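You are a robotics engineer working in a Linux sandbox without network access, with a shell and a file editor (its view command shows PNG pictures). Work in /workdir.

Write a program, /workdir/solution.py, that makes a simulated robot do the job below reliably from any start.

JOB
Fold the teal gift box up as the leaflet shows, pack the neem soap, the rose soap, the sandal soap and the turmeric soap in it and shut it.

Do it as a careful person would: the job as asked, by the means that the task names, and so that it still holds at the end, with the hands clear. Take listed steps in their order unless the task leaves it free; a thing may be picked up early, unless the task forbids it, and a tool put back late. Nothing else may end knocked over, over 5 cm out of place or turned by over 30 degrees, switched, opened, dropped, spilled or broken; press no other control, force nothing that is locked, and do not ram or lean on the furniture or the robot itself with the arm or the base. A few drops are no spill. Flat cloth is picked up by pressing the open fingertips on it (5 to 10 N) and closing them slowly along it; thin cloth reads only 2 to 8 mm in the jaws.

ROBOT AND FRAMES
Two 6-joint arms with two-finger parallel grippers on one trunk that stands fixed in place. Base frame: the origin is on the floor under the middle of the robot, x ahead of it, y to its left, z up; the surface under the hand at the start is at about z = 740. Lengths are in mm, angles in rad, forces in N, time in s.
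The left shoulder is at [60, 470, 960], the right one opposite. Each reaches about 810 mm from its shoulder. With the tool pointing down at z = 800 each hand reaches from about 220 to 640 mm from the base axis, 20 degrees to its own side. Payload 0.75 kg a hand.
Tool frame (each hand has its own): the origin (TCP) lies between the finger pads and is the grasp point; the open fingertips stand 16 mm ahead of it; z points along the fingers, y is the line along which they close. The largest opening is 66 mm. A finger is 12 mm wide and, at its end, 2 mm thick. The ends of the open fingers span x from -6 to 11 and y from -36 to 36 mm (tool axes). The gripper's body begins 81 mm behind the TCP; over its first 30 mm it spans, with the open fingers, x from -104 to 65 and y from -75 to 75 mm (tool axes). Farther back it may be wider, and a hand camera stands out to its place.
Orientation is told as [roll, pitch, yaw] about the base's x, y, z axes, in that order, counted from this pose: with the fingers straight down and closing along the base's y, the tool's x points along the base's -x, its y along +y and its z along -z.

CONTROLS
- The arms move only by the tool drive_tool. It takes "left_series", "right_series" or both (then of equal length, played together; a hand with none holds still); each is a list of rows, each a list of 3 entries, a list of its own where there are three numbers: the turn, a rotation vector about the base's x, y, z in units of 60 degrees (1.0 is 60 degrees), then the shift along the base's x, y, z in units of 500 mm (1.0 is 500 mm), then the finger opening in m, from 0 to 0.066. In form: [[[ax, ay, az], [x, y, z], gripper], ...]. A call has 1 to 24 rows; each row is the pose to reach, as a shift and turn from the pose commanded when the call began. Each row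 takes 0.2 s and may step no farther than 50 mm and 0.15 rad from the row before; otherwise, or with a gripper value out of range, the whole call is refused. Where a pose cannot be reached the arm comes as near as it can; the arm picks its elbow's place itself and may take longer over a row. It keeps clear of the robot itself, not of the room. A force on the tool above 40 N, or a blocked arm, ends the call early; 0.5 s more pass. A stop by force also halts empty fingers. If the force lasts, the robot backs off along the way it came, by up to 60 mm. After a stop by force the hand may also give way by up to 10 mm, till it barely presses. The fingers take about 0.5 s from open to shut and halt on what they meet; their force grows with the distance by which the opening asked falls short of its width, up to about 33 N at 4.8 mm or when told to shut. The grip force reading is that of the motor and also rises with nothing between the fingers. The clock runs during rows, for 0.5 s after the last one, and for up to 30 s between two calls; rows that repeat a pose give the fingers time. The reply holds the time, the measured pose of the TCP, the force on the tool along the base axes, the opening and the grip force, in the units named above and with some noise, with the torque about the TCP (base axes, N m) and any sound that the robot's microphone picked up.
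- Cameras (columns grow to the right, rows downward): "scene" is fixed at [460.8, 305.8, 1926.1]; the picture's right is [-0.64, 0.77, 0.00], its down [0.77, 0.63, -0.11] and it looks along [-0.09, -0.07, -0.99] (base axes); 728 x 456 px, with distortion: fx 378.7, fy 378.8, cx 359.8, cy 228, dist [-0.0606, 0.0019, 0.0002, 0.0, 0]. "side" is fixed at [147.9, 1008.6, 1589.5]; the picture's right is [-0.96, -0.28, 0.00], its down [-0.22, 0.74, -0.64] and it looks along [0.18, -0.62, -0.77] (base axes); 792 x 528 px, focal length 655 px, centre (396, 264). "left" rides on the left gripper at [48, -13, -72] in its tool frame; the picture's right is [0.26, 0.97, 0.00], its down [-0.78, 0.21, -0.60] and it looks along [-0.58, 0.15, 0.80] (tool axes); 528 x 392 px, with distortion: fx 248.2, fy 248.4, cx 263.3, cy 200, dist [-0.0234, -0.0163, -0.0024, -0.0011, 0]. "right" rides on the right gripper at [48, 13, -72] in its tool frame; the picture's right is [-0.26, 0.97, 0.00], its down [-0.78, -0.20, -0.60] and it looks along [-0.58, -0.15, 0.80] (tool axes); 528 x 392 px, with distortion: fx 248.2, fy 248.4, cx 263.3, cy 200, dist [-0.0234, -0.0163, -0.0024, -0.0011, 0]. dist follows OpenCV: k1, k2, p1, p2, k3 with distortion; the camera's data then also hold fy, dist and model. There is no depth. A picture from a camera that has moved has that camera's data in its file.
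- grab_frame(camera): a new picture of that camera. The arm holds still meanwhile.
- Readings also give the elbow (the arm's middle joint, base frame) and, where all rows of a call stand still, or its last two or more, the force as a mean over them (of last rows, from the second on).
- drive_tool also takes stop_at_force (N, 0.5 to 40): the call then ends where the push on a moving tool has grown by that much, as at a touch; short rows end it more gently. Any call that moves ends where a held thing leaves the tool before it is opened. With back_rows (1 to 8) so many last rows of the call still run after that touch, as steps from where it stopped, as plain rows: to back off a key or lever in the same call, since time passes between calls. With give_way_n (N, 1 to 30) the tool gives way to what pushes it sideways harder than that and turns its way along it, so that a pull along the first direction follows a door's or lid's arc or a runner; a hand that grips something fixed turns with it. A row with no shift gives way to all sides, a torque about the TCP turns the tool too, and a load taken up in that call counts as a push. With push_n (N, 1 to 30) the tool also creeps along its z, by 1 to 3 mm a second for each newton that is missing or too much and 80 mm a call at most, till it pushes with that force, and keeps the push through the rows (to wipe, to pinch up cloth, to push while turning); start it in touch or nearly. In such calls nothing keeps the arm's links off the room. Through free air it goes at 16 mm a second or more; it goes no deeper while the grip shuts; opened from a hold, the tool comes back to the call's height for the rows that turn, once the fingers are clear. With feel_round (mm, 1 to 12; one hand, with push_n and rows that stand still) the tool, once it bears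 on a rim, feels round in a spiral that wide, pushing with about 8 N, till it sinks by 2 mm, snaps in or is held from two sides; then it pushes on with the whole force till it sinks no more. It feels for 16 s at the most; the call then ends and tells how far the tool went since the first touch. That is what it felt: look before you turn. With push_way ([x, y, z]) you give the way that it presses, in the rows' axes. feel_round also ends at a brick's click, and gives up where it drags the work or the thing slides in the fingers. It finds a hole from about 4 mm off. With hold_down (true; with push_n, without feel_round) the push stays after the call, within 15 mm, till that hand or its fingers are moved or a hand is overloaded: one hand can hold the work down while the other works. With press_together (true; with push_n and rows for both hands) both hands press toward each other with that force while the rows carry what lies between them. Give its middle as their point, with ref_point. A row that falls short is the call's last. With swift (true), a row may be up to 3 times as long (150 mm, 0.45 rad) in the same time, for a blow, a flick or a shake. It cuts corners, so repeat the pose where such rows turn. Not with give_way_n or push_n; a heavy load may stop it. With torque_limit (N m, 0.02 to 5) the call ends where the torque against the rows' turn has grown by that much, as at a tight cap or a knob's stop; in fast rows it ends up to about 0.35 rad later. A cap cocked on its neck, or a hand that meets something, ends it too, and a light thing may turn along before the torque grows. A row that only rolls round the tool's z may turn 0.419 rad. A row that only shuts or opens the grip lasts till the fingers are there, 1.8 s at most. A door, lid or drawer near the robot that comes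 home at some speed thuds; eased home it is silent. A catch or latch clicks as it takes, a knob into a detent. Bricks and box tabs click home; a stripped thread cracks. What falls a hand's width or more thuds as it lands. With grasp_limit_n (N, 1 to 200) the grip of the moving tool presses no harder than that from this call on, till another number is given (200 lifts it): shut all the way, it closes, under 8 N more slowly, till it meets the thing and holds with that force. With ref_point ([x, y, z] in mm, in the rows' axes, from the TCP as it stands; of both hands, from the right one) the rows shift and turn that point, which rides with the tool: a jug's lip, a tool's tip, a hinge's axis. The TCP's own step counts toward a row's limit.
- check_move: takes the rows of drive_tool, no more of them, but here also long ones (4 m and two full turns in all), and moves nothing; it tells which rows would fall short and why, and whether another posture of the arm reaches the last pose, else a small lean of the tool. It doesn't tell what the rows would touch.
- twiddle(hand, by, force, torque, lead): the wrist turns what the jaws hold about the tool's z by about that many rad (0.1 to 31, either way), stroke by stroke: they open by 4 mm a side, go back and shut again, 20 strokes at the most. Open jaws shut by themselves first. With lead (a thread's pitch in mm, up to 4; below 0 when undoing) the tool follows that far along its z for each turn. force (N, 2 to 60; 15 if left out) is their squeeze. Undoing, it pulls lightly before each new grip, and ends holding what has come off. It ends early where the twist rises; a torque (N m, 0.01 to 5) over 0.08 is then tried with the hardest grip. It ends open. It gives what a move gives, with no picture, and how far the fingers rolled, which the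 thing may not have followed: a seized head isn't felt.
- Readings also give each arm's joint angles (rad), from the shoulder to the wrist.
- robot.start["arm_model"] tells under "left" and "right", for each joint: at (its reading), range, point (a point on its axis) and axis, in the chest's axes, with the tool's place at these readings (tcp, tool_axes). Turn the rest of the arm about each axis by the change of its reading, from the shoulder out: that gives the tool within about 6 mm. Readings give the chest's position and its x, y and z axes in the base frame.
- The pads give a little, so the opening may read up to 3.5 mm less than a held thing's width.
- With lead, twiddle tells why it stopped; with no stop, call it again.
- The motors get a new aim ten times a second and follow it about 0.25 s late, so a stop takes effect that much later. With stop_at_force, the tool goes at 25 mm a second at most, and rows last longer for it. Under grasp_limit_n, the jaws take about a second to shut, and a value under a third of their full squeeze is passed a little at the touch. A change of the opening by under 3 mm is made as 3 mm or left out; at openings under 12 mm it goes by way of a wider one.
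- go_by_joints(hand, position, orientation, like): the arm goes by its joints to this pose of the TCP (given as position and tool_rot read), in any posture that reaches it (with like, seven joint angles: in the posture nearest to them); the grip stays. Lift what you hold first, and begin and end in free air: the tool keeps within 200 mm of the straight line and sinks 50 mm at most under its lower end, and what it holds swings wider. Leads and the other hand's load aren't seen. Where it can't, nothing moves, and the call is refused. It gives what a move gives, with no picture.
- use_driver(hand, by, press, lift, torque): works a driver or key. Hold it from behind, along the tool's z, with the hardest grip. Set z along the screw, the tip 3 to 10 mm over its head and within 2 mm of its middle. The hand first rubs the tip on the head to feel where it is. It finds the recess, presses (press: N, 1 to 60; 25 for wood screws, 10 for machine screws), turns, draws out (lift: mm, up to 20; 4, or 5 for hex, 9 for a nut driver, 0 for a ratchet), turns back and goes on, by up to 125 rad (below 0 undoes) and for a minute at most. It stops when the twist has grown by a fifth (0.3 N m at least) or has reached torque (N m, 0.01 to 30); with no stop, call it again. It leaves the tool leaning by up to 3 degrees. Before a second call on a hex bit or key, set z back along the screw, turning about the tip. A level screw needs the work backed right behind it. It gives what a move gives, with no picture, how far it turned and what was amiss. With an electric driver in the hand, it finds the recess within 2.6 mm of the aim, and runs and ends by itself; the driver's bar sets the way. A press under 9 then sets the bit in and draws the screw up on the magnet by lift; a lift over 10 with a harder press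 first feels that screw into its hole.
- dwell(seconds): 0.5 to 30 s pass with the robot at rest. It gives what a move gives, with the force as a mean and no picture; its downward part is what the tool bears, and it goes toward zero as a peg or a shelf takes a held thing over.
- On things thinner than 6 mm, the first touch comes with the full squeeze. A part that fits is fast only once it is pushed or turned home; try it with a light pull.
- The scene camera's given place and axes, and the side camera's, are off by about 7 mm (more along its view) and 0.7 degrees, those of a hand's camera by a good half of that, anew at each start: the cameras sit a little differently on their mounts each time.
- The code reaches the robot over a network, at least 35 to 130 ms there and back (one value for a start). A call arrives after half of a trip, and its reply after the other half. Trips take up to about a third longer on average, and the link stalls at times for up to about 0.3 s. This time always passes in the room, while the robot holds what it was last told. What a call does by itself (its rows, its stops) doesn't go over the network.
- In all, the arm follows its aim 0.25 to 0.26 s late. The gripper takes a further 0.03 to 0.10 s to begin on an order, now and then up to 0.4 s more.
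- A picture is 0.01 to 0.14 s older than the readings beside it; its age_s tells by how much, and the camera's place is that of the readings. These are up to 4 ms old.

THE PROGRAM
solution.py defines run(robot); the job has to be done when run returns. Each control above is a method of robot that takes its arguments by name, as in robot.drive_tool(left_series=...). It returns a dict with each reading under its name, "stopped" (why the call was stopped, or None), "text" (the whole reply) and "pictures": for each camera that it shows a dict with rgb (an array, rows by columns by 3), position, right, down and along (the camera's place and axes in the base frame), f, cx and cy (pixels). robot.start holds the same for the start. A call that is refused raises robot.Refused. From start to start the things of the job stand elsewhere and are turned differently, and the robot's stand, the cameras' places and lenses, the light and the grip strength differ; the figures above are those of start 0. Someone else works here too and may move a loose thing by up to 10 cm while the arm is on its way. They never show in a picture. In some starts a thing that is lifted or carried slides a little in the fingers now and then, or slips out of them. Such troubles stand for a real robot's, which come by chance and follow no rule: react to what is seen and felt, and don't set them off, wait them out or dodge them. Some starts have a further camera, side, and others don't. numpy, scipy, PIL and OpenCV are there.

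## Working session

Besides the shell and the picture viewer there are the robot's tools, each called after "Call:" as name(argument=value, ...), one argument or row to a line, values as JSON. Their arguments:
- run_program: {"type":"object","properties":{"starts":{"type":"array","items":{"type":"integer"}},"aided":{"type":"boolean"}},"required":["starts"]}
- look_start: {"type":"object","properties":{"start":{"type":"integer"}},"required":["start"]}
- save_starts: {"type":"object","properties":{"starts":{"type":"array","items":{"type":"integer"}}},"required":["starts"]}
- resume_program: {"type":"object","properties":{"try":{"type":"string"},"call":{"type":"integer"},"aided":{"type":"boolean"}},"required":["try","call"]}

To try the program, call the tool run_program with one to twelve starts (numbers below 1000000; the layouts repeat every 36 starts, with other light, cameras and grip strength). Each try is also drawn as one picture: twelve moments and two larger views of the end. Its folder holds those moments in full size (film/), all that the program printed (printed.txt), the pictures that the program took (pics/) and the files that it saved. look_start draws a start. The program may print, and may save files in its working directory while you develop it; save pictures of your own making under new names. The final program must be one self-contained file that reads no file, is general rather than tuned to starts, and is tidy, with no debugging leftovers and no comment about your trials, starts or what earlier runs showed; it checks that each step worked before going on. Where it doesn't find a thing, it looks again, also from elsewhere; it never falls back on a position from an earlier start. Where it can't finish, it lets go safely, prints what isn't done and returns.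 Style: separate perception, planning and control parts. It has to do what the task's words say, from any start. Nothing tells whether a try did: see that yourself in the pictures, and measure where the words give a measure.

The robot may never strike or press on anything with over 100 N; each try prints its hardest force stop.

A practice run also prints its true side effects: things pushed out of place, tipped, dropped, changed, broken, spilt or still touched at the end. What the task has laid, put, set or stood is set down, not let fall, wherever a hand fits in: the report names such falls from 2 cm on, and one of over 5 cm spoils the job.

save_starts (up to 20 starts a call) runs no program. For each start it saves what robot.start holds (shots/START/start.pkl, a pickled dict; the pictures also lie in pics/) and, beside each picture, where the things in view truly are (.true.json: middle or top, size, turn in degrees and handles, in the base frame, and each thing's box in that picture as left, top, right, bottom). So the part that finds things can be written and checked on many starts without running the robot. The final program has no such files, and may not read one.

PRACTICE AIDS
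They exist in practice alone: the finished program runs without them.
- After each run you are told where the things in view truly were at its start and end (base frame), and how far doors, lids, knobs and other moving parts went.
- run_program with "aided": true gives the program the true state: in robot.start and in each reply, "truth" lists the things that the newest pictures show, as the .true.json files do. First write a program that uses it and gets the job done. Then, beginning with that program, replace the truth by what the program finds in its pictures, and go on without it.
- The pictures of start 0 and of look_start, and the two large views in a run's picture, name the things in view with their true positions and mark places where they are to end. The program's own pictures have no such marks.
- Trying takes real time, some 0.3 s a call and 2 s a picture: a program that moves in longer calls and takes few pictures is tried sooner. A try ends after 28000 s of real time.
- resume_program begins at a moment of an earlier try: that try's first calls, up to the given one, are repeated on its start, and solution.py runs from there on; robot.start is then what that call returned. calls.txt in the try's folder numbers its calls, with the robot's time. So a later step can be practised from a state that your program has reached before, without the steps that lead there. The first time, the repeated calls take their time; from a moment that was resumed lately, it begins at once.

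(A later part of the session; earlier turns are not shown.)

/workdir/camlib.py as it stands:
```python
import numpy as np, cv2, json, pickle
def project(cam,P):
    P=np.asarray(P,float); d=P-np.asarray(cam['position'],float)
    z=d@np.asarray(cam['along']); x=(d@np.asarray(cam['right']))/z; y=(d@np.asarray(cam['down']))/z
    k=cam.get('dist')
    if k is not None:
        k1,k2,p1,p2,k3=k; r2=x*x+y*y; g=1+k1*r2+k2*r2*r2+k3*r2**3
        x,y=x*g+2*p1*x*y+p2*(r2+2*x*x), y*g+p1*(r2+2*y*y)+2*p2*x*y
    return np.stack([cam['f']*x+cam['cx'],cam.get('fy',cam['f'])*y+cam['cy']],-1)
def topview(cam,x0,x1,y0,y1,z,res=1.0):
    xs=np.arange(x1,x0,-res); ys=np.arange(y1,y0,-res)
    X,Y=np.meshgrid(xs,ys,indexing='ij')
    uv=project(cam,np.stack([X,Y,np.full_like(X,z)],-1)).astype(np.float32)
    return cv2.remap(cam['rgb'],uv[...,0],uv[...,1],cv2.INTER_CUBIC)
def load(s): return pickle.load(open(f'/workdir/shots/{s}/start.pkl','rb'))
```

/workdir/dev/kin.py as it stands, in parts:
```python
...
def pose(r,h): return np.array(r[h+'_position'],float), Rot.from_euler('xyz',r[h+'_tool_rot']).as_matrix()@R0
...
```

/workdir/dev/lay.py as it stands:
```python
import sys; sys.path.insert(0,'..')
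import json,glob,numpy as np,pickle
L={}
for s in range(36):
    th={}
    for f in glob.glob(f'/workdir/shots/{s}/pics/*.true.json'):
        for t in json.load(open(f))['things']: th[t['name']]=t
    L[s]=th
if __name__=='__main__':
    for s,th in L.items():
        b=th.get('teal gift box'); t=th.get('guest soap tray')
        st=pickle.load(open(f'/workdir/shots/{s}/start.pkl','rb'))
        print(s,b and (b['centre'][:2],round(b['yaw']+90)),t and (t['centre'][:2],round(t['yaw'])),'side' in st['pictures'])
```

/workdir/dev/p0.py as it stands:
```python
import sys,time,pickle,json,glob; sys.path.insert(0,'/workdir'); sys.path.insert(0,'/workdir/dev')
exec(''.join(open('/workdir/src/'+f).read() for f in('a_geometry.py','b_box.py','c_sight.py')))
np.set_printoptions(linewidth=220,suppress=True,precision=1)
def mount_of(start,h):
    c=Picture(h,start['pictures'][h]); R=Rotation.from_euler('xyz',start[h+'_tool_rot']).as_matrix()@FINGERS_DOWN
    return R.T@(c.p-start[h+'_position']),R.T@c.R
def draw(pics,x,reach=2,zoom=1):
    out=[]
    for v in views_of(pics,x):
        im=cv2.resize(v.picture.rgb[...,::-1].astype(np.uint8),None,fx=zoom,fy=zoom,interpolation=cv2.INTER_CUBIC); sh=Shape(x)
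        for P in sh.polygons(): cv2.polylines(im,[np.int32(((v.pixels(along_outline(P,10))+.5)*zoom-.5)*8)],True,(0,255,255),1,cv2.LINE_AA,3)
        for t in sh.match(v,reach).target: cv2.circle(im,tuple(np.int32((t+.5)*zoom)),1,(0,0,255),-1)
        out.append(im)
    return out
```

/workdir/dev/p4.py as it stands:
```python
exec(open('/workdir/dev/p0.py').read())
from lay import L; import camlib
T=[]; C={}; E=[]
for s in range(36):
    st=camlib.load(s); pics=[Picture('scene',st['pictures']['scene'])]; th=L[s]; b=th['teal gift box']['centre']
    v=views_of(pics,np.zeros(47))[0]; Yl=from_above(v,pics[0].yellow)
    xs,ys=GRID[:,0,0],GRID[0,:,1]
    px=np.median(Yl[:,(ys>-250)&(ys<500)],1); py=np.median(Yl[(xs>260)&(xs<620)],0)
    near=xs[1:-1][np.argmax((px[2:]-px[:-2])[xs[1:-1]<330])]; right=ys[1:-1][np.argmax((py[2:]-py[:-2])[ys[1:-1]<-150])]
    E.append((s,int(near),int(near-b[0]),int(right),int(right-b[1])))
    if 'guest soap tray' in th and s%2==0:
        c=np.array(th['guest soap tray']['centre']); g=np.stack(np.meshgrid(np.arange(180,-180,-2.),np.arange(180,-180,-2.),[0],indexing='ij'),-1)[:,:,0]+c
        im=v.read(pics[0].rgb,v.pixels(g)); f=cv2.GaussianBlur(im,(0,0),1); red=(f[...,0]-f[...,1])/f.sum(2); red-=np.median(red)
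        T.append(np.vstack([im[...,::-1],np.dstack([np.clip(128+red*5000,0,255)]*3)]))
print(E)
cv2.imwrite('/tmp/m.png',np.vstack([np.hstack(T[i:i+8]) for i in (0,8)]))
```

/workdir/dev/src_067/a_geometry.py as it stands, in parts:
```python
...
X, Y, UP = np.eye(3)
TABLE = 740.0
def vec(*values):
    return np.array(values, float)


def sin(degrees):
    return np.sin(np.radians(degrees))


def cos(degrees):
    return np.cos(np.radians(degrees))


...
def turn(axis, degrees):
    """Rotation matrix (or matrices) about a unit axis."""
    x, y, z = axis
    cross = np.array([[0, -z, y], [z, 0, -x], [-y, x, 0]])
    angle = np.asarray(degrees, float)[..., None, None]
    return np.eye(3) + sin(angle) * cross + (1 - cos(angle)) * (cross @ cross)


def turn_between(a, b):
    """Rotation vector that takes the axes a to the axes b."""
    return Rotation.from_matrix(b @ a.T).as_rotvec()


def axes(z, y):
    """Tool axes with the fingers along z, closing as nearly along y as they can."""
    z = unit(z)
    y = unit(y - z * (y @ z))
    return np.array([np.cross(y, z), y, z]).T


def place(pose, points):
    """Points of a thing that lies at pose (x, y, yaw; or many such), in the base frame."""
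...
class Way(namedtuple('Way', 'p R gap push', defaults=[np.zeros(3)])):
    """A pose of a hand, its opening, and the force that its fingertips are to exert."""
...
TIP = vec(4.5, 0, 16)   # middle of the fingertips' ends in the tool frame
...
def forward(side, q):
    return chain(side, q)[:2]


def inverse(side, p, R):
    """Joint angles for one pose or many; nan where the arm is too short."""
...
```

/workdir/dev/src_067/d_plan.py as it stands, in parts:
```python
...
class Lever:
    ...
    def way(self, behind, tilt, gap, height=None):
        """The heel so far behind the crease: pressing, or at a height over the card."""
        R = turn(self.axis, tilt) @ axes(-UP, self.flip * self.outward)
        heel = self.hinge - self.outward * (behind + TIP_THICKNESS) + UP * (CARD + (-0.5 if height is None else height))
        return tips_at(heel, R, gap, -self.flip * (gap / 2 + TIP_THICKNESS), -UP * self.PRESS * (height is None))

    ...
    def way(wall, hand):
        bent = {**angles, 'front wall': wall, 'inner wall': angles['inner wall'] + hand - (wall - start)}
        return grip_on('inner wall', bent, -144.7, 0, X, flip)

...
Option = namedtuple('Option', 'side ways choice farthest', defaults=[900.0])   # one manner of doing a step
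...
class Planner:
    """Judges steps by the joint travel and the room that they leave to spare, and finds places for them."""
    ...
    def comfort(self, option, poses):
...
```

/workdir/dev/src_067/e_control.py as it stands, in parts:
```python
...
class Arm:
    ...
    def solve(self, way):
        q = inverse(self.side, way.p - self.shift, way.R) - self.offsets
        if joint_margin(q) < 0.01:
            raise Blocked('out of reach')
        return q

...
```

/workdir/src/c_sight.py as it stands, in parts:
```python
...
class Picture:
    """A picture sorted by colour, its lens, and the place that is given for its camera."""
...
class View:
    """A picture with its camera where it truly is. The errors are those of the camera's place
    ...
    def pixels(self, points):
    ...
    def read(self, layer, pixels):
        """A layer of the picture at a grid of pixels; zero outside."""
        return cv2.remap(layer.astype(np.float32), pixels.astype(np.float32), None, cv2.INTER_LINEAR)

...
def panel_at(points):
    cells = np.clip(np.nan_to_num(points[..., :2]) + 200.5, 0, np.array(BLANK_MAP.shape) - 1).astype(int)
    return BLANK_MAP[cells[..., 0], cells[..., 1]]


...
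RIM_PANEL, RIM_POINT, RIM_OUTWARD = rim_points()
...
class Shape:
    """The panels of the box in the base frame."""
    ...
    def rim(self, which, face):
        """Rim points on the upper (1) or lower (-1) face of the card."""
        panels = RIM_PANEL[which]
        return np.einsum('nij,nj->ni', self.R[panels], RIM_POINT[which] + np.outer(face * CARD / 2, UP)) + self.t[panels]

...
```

View /tmp/m.png

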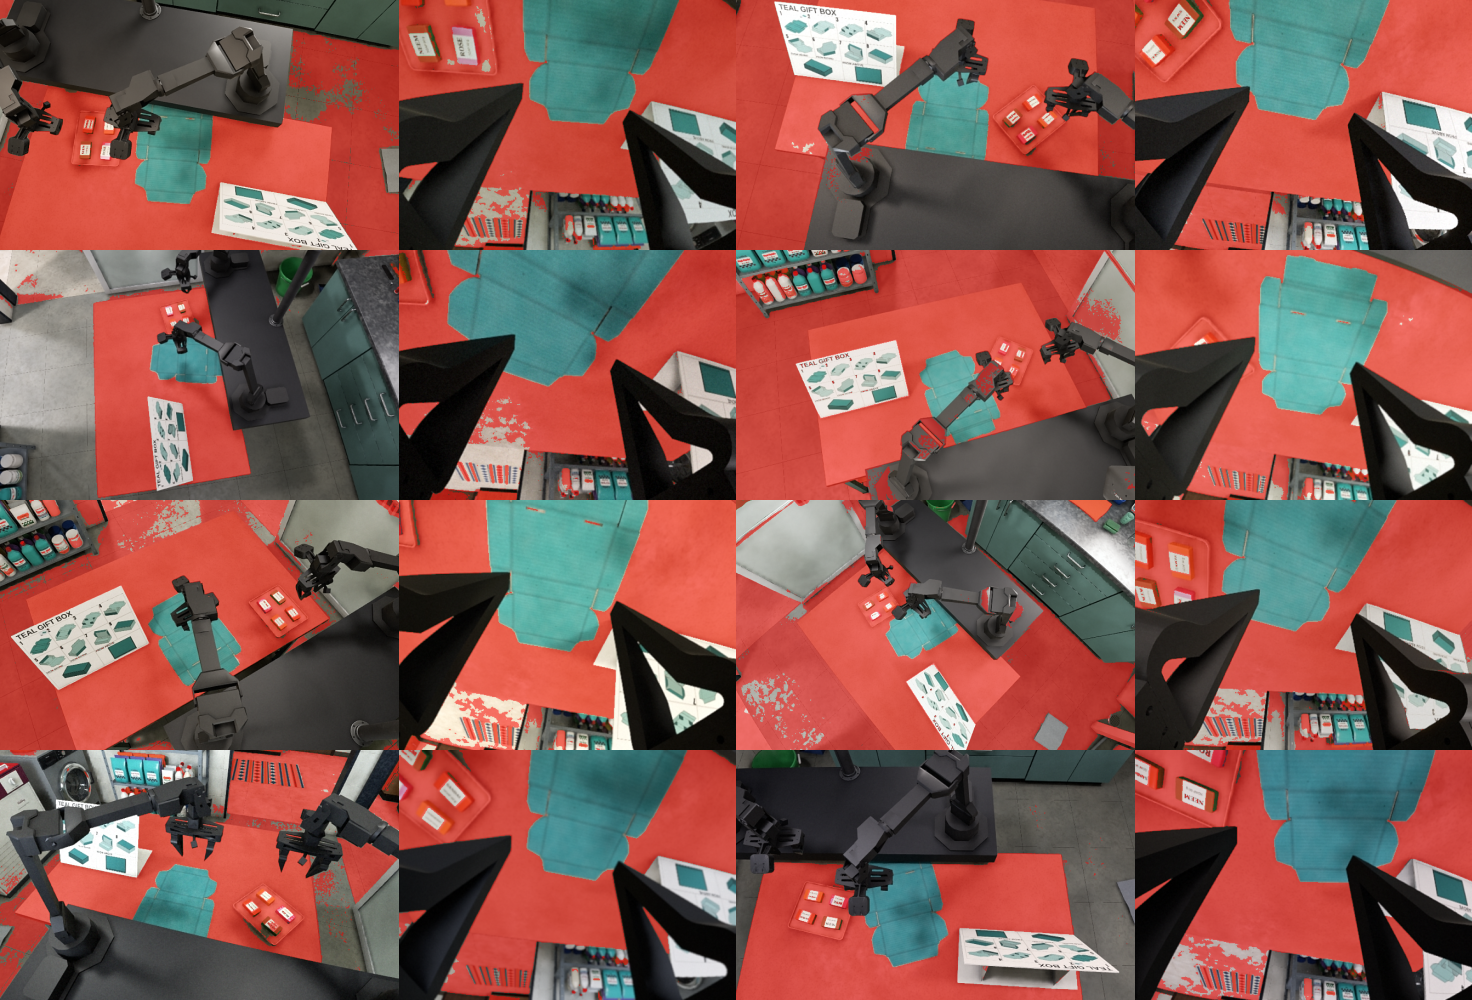

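```bash
cd /workdir/dev; sed -i 's/Yl=from_above(v,pics\[0\].yellow)/Yl=from_above(v,pics[0].yellow.clip(0,60))/; s/np.median(Yl/np.mean(Yl/g; s/and s%2==0/and s%3!=1/; s/for i in (0,8)/for i in (0,8)/; s/E.append((s,int(near),int(near-b\[0\]),int(right),int(right-b\[1\])))/E.append((int(near),int(near-b[0]),int(right-b[1])))/' p4.py; python3 p4.py
```

```text
[(164, -101, -615), (160, -138, -534), (204, -97, -848), (228, -161, -583), (208, -162, -580), (156, -175, -519), (224, -46, -569), (176, -169, -489), (168, -153, -579), (176, -166, -521), (200, -74, -522), (168, -140, -527), (180, -146, -586), (176, -97, -562), (224, -182, -562), (168, -150, -608), (184, -101, -546), (180, -145, -574), (172, -119, -605), (172, -103, -548), (156, -153, -548), (220, -146, -533), (208, -194, -537), (216, -201, -611), (192, -181, -573), (172, -152, -570), (168, -198, -585), (168, -142, -528), (192, -157, -596), (168, -194, -611), (200, -156, -566), (164, -102, -593), (196, -74, -563), (224, -185, -595), (172, -118, -590), (164, -128, -593)][ WARN:0@1.616] global loadsave.cpp:1063 imwrite_ Unsupported depth image for selected encoder is fallbacked to CV_8U.
```

View /tmp/m.png

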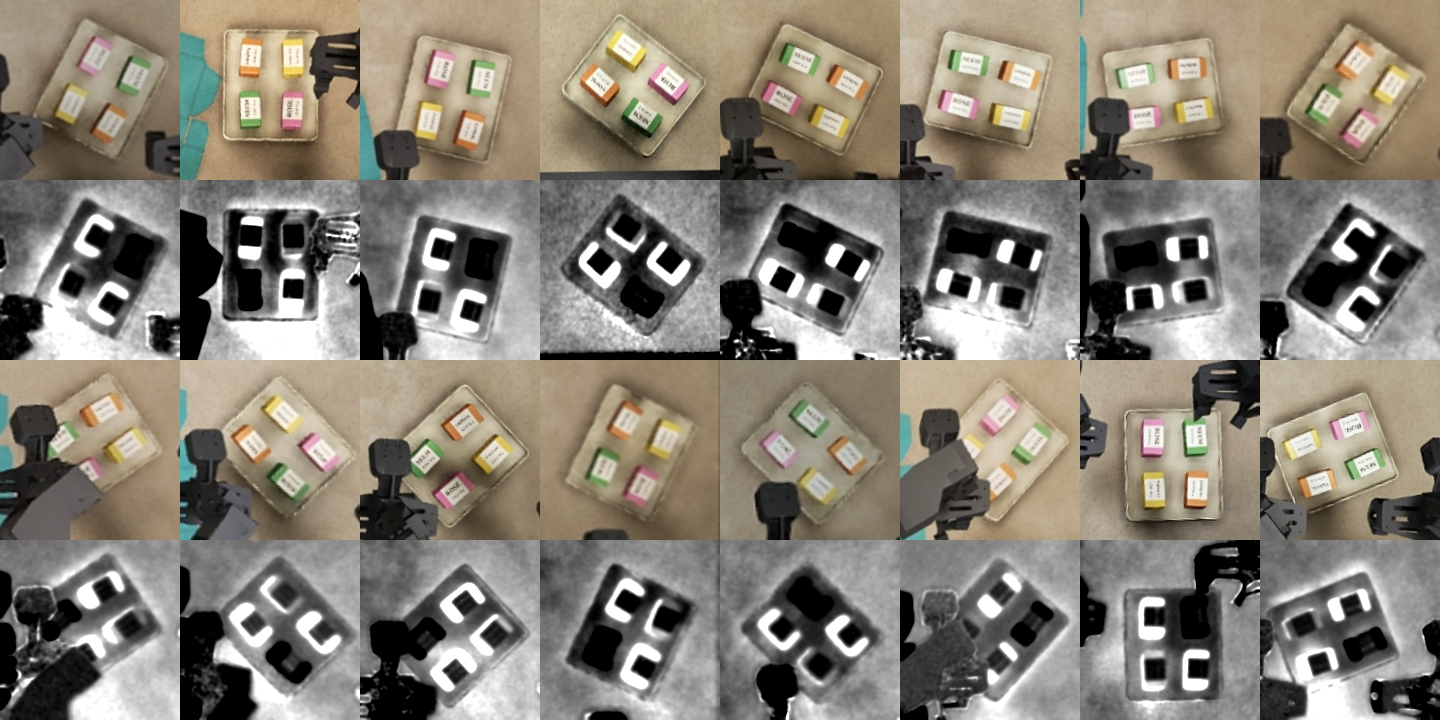

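```bash
cd /workdir/dev; cat > design.py <<'E'
exec(open('/workdir/dev/p0.py').read()); exec(open('/workdir/src/d_plan.py').read())
import camlib,copy
Room=namedtuple('Room','near right stand'); pl=Planner(Room(150,-500,(410,290)))
st=camlib.load(9)
def vway(x,y,h,az,lean):
    a=turn(UP,az)@X; return Way(vec(x,y,TABLE+h),axes(a*sin(lean)-UP*cos(lean),np.cross(UP,a)),66)
sil=np.flatnonzero(panel_at(RIM_POINT+6*RIM_OUTWARD)<0)
PRI=np.r_[50,50,10,3,3,3,5,5,5,15,15,15,50,50,50.]
for h,s in (('left',1),('right',-1)):
    mt=mount_of(st,h); pic=Picture(h,st['pictures'][h],mt)
    free=cv2.erode(np.uint8(cv2.morphologyEx(np.uint8(pic.light>75),cv2.MORPH_OPEN,np.ones((25,25)))),np.ones((9,9))); free[:120]=1; free[280:]=0
    def info(way,pose):
        pic.joints=inverse(h,way.p,way.R); x=np.zeros(47); x[:3]=pose; sh=Shape(x); P=sh.rim(sil,np.ones(len(sil))); v=View(pic,np.zeros(12))
        ok=(v.read(free,v.pixels(P)[None])[0]>.9)&((P-v.p)@v.R[:,2]>30)&(P[:,0]>200)
        if ok.sum()<25: return None
        P=P[ok]; uv=v.pixels(P); t=v.pixels(P+np.cross(UP,RIM_OUTWARD[sil][ok]@turn(UP,pose[2]).T))-uv; n=t[:,::-1]*(1,-1); n/=np.linalg.norm(n,axis=1)[:,None]
        g=np.array([((v.pixels(P+e*.1)-uv)*n).sum(1)*10 for e in np.eye(3)]).T
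        J=[g[:,0],g[:,1],(g*np.cross(UP,P-place(pose,0*X))).sum(1)*np.pi/180]+[((View(pic,e*.1).pixels(P)-uv)*n).sum(1)*10 for e in np.eye(12)]
        J=np.array(J).T; F=J[:,3:9]*[.25,.25,.25,.8,.8,.8]
        return J.T@np.linalg.solve(F@F.T+0.8**2*np.eye(len(J)),J)
    poses=[(345,40,-25),(345,40,15)]
    work=[]
    for x,y,az,lean in [(380,130*s,0,0),(380,130*s,90,0),(250,20*s,0,0),(440,60*s,0,0),(350,-40*s,0,0),(350,30*s,-90*s,45)]:
        w=vway(x,y,16,az,lean); q=inverse(h,w.p,w.R); p,R=forward(h,q); G=np.zeros((6,15)); G[0,0]=G[1,1]=-1; G[:3,2]=-np.cross(UP,p-vec(345,40,740))*np.pi/180
        for i in range(6):
            p2,R2=forward(h,q+np.eye(6)[i]*1e-3); G[:3,9+i]=p2+R2@TIP-p-R@TIP; G[3:,9+i]=turn_between(R,R2)*1000
        work.append(G/np.array([.7,.7,.5,5,5,15])[:,None])
    W=sum(G.T@G for G in work)/len(work)
    C=[]
    for x in (240,300,360,420,480):
      for y in (300,220,140,60,-20,-100):
        for hh in (90,160,260):
          for az in range(-180,180,30):
            for lean in (-20,0,25):
                w=vway(x,y*s,hh,az,lean)
                if abs(inverse(h,w.p,w.R)[5])>2.3 or pl.comfort(Option(h,[Way(w.p-UP*TABLE,w.R,66)],None),[0,0,0])[0]<0.2: continue
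                I=[info(w,p) for p in poses]
                if all(i is not None for i in I): C.append(((x,y*s,hh,az,lean),np.array(I)))
    ww=vway(270,400*s,340,-79*s,-10); I0=np.array([info(ww,p) for p in poses])+np.diag(PRI**-2.)
    A=np.array([c[1] for c in C]); print(h,len(C))
    for n in (4,5,6,8):
        S=[]
        for it in range(n*4):
            if len(S)==n: S.pop(0)
            cost=np.einsum('ij,cpji->c',W,np.linalg.inv(I0+A[S].sum(0)+A))/2; cost[S]=1e9; S.append(int(np.argmin(cost)))
        cov=np.linalg.inv(I0+A[S].sum(0))[0]; print(n,round(cost.min(),2),[C[i][0] for i in S],np.sqrt(np.mean([np.diag(G@cov@G.T) for G in work],0))*[.7,.7,.5,5,5,15])
E
time python3 design.py
```

```text
left 1017
4 2.1 [(300, -100, 90, -120, 25), (240, -20, 90, 0, 25), (480, 140, 90, -150, -20), (480, 60, 160, 60, -20)] [ 0.3  0.3  0.3  1.1  1.6 15.5]
5 1.81 [(300, -100, 90, -120, 25), (240, -20, 90, 0, 25), (480, 140, 90, -150, -20), (480, 60, 90, 60, -20), (300, 220, 90, -90, 25)] [ 0.2  0.2  0.3  0.8  1.6 15.5]
6 1.71 [(300, -100, 90, -120, 25), (300, 220, 90, -120, -20), (480, 140, 90, -150, -20), (480, 60, 90, 60, -20), (300, 220, 90, -90, 25), (240, -100, 90, 0, 25)] [ 0.2  0.2  0.3  0.7  1.6 15.5]
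8 1.56 [(480, 140, 90, -150, 25), (480, 140, 90, 30, 25), (480, 140, 90, -150, -20), (480, 60, 90, 60, -20), (300, 220, 90, -90, 25), (240, -100, 90, 0, 25), (300, -100, 90, -120, 25), (300, 220, 90, -120, -20)] [ 0.2  0.2  0.2  0.7  1.5 15.5]
right 1194
4 2.14 [(480, -60, 90, 120, 25), (240, 100, 90, 0, 25), (480, -140, 90, 150, -20), (300, -140, 90, -30, -20)] [ 0.3  0.3  0.4  1.2  1.8 15.6]
5 1.85 [(480, -60, 160, 120, 25), (240, -140, 160, 30, 25), (480, -140, 90, 150, -20), (300, 100, 90, -60, -20), (480, -60, 90, -30, 25)] [ 0.2  0.3  0.3  0.9  1.6 15.5]
6 1.71 [(480, -60, 90, 120, 25), (240, 100, 90, 0, 25), (300, -140, 90, 120, -20), (300, 100, 90, -60, -20), (480, -60, 90, -30, 25), (300, -140, 90, 90, 25)] [ 0.2  0.2  0.3  0.8  1.6 15.5]
8 1.57 [(480, -60, 90, 120, 25), (240, 100, 90, 0, 25), (480, -60, 90, 150, -20), (480, -140, 90, -60, -20), (480, -60, 90, -30, 25), (300, -140, 90, 90, 25), (300, 100, 90, -60, -20), (300, -140, 90, 120, -20)] [ 0.2  0.2  0.3  0.7  1.6 15.5]
real	0m33.411s
user	0m32.902s
sys	0m0.637s
```

```bash
cd /workdir/runs; for r in 049 050 051 052 053; do echo "== $r"; sed -n '/^def run/,$p' ${r}_start9/solution.py | cut -c1-220; head -14 ${r}_start9/printed.txt | cut -c1-170; done; echo == 048; cat 048_start9/printed.txt | cut -c1-170
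```

```text
== 049
def run(robot):
    job = Job(Counting(robot))
    restore(job, '048_start9/tucked'); job.also = ['left']
    roller = job.planner.choose([Option('right', Roller(flip).keys(), Roller(flip)) for flip in FLIPS], job.box.pose).choice
    arm = job.arms['right']; P = job.placed
    arm.follow(P([roller.astride(24, 3, -10)._replace(push=-6 * UP)]), step=3, grasp_limit_n=200); peek(job, 'deep', arm)
    arm.relax()
    here = arm.aim(); out = turn(UP, job.box.pose[2]) @ -X
    arm.follow([here.shifted(out * 4).opened(0)] * 3); peek(job, 'pinched', arm)
    for k in range(3):
        w = arm.width()
        if w < 11: break
        arm.relax(); here = arm.aim()
        arm.follow([here.opened(w + 3.5)] * 2); peek(job, 'eased', arm)
        arm.follow([here.shifted(out * 2).opened(0)] * 3); peek(job, 'pinched', arm)
    arm.relax()
    arm.let_go(30, 60); peek(job, 'free', arm)
284 deep err [ 5. -3.  4.] w 33.8/33 grip 6.4 F [-5.  5.  6.] | 324 -40 742 102.0 fw=90 wt=98 iw=53 lfe=90 lbe=84 rs=90 rfe=90 rbe=86
287 pinched err [-7. -1.  2.] w 10.6/0 grip 26.7 F [-2. -4.  2.] | 325 -39 742 102.0 wt=70 iw=110
290 free err [  2.   6. -12.] w 30.4/30 grip 0.0 F [ -2.   2. -10.] | 325 -39 742 102.0 iw=108
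== 050
def run(robot):
    job = Job(Counting(robot))
    restore(job, '048_start9/tucked'); job.also = ['left']
    roller = job.planner.choose([Option('right', Roller(flip).keys(), Roller(flip)) for flip in FLIPS], job.box.pose).choice
    arm = job.arms['right']; P = job.placed
    arm.follow(P([roller.astride(24, 3, -10)._replace(push=-6 * UP)]), step=3, grasp_limit_n=200); peek(job, 'deep', arm)
    arm.relax()
    here = arm.aim(); out = turn(UP, job.box.pose[2]) @ -X
    arm.follow([here.shifted(out * 4).opened(0)] * 3); peek(job, 'pinched', arm)
    arm.relax()
    arm.let_go(30, 60); peek(job, 'free', arm); job.also = []
    job.arms['left'].lift(); job.park('left'); job.eyes.look()
    o = job.planner.choose([Option('right', [tips_at(vec(-60, 0, 53.5), axes(-UP, f * Y), 20, push=-10 * UP)], None) for f in FLIPS], job.box.pose)
    way = o.ways[0].placed(job.box.pose)
    arm.press(way, 90); peek(job, 'press 10', arm)
    for f in (16, 22, 28):
        arm.follow([way._replace(push=-f * UP)]); peek(job, f'press {f}', arm)
    arm.lift(); peek(job, 'lifted', arm); job.eyes.look(); keep(job, 'front')
284 deep err [ 5. -3.  4.] w 33.8/33 grip 6.0 F [-4.  5.  6.] | 324 -40 742 102.0 fw=90 wt=98 iw=53 ls=90 lbe=84 rs=90 rbe=86
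287 pinched err [-7. -1.  1.] w 10.6/0 grip 27.3 F [-3. -4.  2.] | 325 -39 742 102.0 wt=70 iw=110
290 free err [  2.   6. -12.] w 30.4/30 grip 0.1 F [-1.  0. -8.] | 325 -39 742 102.0 iw=108
  !! 292 stopped in row 4 (left hand): the force on the tool passed its limit at 40 N (the readings []
Traceback (most recent call last):
  File "solution.py", line 1106, in run
    job.arms['left'].lift(); job.park('left'); job.eyes.look()
                             ~~~~~~~~^^^^^^^^
  File "solution.py", line 730, in park
    self.arms[side].park()
== 051
def run(robot):
    job = Job(Counting(robot))
    restore(job, '048_start9/tucked'); job.also = ['left']
    roller = job.planner.choose([Option('right', Roller(flip).keys(), Roller(flip)) for flip in FLIPS], job.box.pose).choice
    arm = job.arms['right']; P = job.placed; L = job.arms['left']
    arm.follow(P([roller.astride(24, 3, -10)._replace(push=-6 * UP)]), step=3, grasp_limit_n=200)
    arm.relax()
    here = arm.aim(); out = turn(UP, job.box.pose[2]) @ -X
    arm.follow([here.shifted(out * 4).opened(0)] * 3)
    arm.relax()
    arm.let_go(30, 80); job.park('right'); peek(job, 'free', L)
    m = L.measured(); print('tip', turn(UP, -job.box.pose[2]) @ (m.p + m.R @ TIP - place(job.box.pose, np.zeros(3))) * 10)
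    w = L.aim()
    for dz in (3, 10, 20):
        L.follow([w.shifted(UP * dz)]); peek(job, f'up {dz}', L)
    L.follow([w.shifted(UP * 20).opened(20)] * 2); peek(job, 'opened', L)
    L.follow([w.shifted(UP * 60).opened(20)]); peek(job, 'up', L)
    job.also = []; job.park('left'); job.eyes.look()
    o = job.planner.choose([Option('right', [tips_at(vec(-60, 0, 53.5), axes(-UP, f * Y), 20, push=-10 * UP)], None) for f in FLIPS], job.box.pose)
    way = o.ways[0].placed(job.box.pose); job.parked.discard('right')
    arm.press(way, 90); peek(job, 'press 10', arm)
    for f in (16, 22, 28):
        arm.follow([way._replace(push=-f * UP)]); peek(job, f'press {f}', arm)
    arm.lift(); peek(job, 'lifted', arm); job.eyes.look(); keep(job, 'front')
287 free err [-1. -1.  1.] w 0.0/0 grip 10.2 F [ 1. -1. -0.] | 324 -38 742 102.0 fw=90 wt=70 iw=108 ls=90 lbe=84 rs=90 rbe=86
tip [482. -18.  29.]
290 up 3 err [-10.  -4.  20.] w 0.0/0 grip 10.0 F [ 1. -0. -8.] | 324 -38 741 102.0 
293 up 10 err [-13.  -4.  22.] w 0.0/0 grip 10.3 F [ -7.  -2. -10.] | 324 -38 741 102.0 
296 up 20 err [-13.  -3.  22.] w 0.0/0 grip 10.6 F [ -6.  -2. -10.] | 324 -38 741 102.0 
299 opened err [-13.  -4.  23.] w 20.1/20 grip 0.1 F [-9. -3. -8.] | 324 -38 741 102.0 
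302 up err [-14.  -4.  23.] w 20.1/20 grip 0.1 F [-12.  -5.  -9.] | 324 -38 741 102.0 
309 press 10 err [-1.  1. -1.] w 19.8/20 grip 0.0 F [ 4. -4. 19.] | 324 -38 742 102.0 
311 press 16 err [-1.  1. -1.] w 19.8/20 grip 0.0 F [ 8. -8. 25.] | 324 -38 742 102.0 
313 press 22 err [-1.  1. -1.] w 19.8/20 grip 0.1 F [ 7. -7. 30.] | 324 -38 742 102.0 iw=107
315 press 28 err [-1.  1. -1.] w 19.8/20 grip 0.1 F [ 4. -4. 35.] | 324 -38 742 102.0 wt=71
317 lifted err [-3.  2. -6.] w 19.8/20 grip 0.0 F [-1.  2. -9.] | 324 -40 742 102.0 
KEPT front 318
== 052
def run(robot):
    job = Job(Counting(robot))
    restore(job, '051_start9/front')
    roller = job.planner.choose([Option('right', Roller(flip).keys(), Roller(flip)) for flip in FLIPS], job.box.pose).choice
    arm = job.take('right'); P = job.placed
    way = roller.way(-10, 12, 0, 26).placed(job.box.pose)
    arm.travel(way, 75); arm.reach(way); peek(job, 'astride', arm)
    for f in (8, 14, 22, 200):
        arm.pinch(f); peek(job, f'pinch {f}', arm)
    arm.relax(); here = arm.aim()
    arm.follow([here._replace(push=-15 * UP).opened(0)]); peek(job, 'down', arm)
    arm.follow([here._replace(push=-15 * UP).opened(0)] * 3, grasp_limit_n=8); peek(job, 'eased', arm)
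    arm.relax(); arm.let_go(26, 70); peek(job, 'free', arm); job.eyes.look(); keep(job, 'front')
322 astride err [ 1.  0. -2.] w 25.8/26 grip 0.1 F [ 3. -4.  6.] | 324 -40 742 102.0 fw=90 wt=70 iw=107 ls=90 lbe=84 rs=90 rbe=86
324 pinch 8 err [-2.  1. -4.] w 8.7/0 grip 8.1 F [-7.  8.  5.] | 324 -41 742 102.0 wt=71 iw=109
326 pinch 14 err [-2.  1. -4.] w 8.7/0 grip 12.1 F [-1.  2.  6.] | 324 -41 742 102.0 
328 pinch 22 err [-2.  1. -4.] w 8.4/0 grip 18.6 F [-1.  2.  6.] | 324 -41 742 102.0 
330 pinch 200 err [-2.  1. -4.] w 8.4/0 grip 32.8 F [-0.  3.  6.] | 324 -41 742 102.0 
332 down err [ 0.  0. -0.] w 8.4/0 grip 33.0 F [ 2. -2. 20.] | 324 -41 742 102.0 wt=72
  !! 333  ['heard: click, click']
334 eased err [-1.  2. -6.] w 9.1/0 grip 5.8 F [ 7. -8. 17.] | 324 -43 741 102.0 wt=81 iw=100
336 free err [ -4.   4. -13.] w 26.2/26 grip 0.0 F [-2.  2. -9.] | 323 -40 742 102.0 iw=98
KEPT front 337
== 053
def run(robot):
    job = Job(Counting(robot))
    restore(job, '052_start9/front')
    arm = job.take('right')
    o = job.planner.choose([Option('right', [tips_at(vec(-60, 0, 52.5), axes(-UP, f * Y), 20, push=-18 * UP)], None) for f in FLIPS], job.box.pose)
    arm.press(o.ways[0].placed(job.box.pose), 90); peek(job, 'press', arm)
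    arm.lift(); peek(job, 'lifted', arm); job.eyes.look()
    job.pack_soaps(); keep(job, 'packed')
    job.fold_lid_edges(); keep(job, 'edges')
342 press err [-2.  0. -2.] w 20.1/20 grip 0.0 F [ 6. -5. 25.] | 323 -40 742 102.0 fw=89 wt=90 iw=89 ls=90 lfe=90 lbe=84 rs=90 rbe=86
344 lifted err [-2.  0. -7.] w 20.5/20 grip 0.1 F [-0.  1. -9.] | 323 -41 742 102.0 
soap 39.5
356 down err [1. 1. 0.] w 39.5/0 grip 11.7 F [ 2. -3.  5.] | 323 -41 742 102.0 
('neem', array([-15.,  45.,  14.]), -168.0, 0) ('rose', array([-293.,  -54.,   14.]), -106.0, 0) ('sand', array([-423.,  -86.,   14.]), -108.0, 0) ('turm', array([-386., 
soap 39.5
369 down err [ 1. -2.  1.] w 39.5/0 grip 13.5 F [ 1. -3.  9.] | 323 -41 741 102.0 
('neem', array([-15.,  45.,  13.]), -168.0, 0) ('rose', array([-14., -46.,  13.]), 12.0, 0) ('sand', array([-423.,  -86.,   14.]), -108.0, 0) ('turm', array([-386.,  -10.
soap 39.5
381 down err [-1.  1.  1.] w 39.5/0 grip 12.5 F [ 4. -3.  6.] | 323 -41 741 102.0 
('neem', array([-17.,  46.,  13.]), -169.0, 0) ('rose', array([-15., -46.,  13.]), 12.0, 0) ('sand', array([33., 44., 13.]), -168.0, 0) ('turm', array([-386.,  -10.,   14
soap 39.5
393 down err [-1. -0.  2.] w 39.5/0 grip 13.1 F [ 4. -3.  4.] | 323 -41 741 102.0 
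('neem', array([-17.,  46.,  13.]), -169.0, 0) ('rose', array([-18., -46.,  13.]), 12.0, 0) ('sand', array([33., 44., 13.]), -168.0, 0) ('turm', array([ 32., -46.,  13.])
== 048
inner wall 0.0 [394.   2. 118.]
carried right [330. -70. 100.] [331. -66. 101.]
  closed 6.0
212   tilted err [  3.   8. -12.] w 19.4/20 grip 0.1 F [-2.  1.  4.] | 329 -61 742 100.0 wt=7 ls=89 lfe=85 lbe=84 rs=87 rfe=84 rbe=86
inner wall 6.2 [331. -51. 100.]
  closed 9.0
224   tilted err [-4. -1. -3.] w 49.0/20 grip 9.6 F [-16.   8.  26.] | 330 -46 742 100.0 wt=40 iw=15
inner wall 19.9 [323. -45. 101.]
234   bent  | 324 -45 742 101.0 wt=61 iw=16
inner wall 36.4 [324. -44. 101.]
244   bent  | 324 -43 742 101.0 wt=104 iw=14
inner wall 63.9 [323. -39. 101.]
262 raised  | 323 -40 741 102.0 fw=21 wt=58 iw=6
KEPT raised 262
268 standing err [-3.  1. -5.] w 66.1/66 grip 0.3 F [ 1. -6. -3.] | 323 -40 741 102.0 fw=90 lfe=90 rs=86 rfe=93
271 tuck err [-1.  1. -1.] w 49.0/50 grip 0.6 F [-11.  13.   4.] | 323 -40 741 102.0 wt=73 iw=7 lfe=92 rs=87 rfe=94
274 tuck err [-1.  1.  1.] w 46.0/47 grip 0.5 F [-15.  15.   4.] | 323 -40 741 102.0 wt=92 iw=12 rs=90
277 tuck err [2. 0. 8.] w 41.0/40 grip 2.0 F [ 2. -2. 12.] | 323 -40 741 102.0 wt=99 iw=25 rfe=93
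281 tuck err [ 3. -2.  7.] w 28.9/29 grip 3.0 F [-14.  15.   3.] | 324 -40 742 102.0 iw=50 lfe=90 rfe=90
KEPT tucked 281
284 pinched err [ 6. -3. 10.] w 21.7/0 grip 30.9 F [ 15. -15.  -2.] | 325 -39 742 102.0 wt=96 iw=61
287 rock -5 err [ 4. -3.  9.] w 19.0/0 grip 29.4 F [ 11. -12.  -1.] | 325 -39 741 102.0 fw=89 iw=64
290 rock 0 err [ 3. -3. 11.] w 17.5/0 grip 25.6 F [  9. -10.   1.] | 325 -39 741 102.0 wt=94 iw=67
293 rock 5 err [ 2. -3. 12.] w 16.7/0 grip 22.6 F [  9. -10.   3.] | 325 -39 741 102.0 
296 free err [ -1.   1. -10.] w 29.6/30 grip 0.1 F [ 0.  1. -9.] | 324 -40 741 102.0 fw=52 wt=59 iw=36 lfe=88 rs=89 rfe=86
```

```bash
cd /workdir; ls; wc -l src/*; cat src/mk.sh
```

```text
camlib.py
dev
mont.py
pics
runs
shots
solution.py
src
start0
  173 src/a_geometry.py
   72 src/b_box.py
  245 src/c_sight.py
  319 src/d_plan.py
  193 src/e_control.py
  363 src/f_job.py
    2 src/mk.sh
   56 src/mock.py
    5 src/x_run.py
   22 src/y_true.py
   48 src/z_dev.py
 1498 total
#!/bin/sh
cd /workdir/src; cat a_geometry.py b_box.py d_plan.py e_control.py f_job.py z_dev.py y_true.py ${1:-x_run.py} > ../solution.py
```

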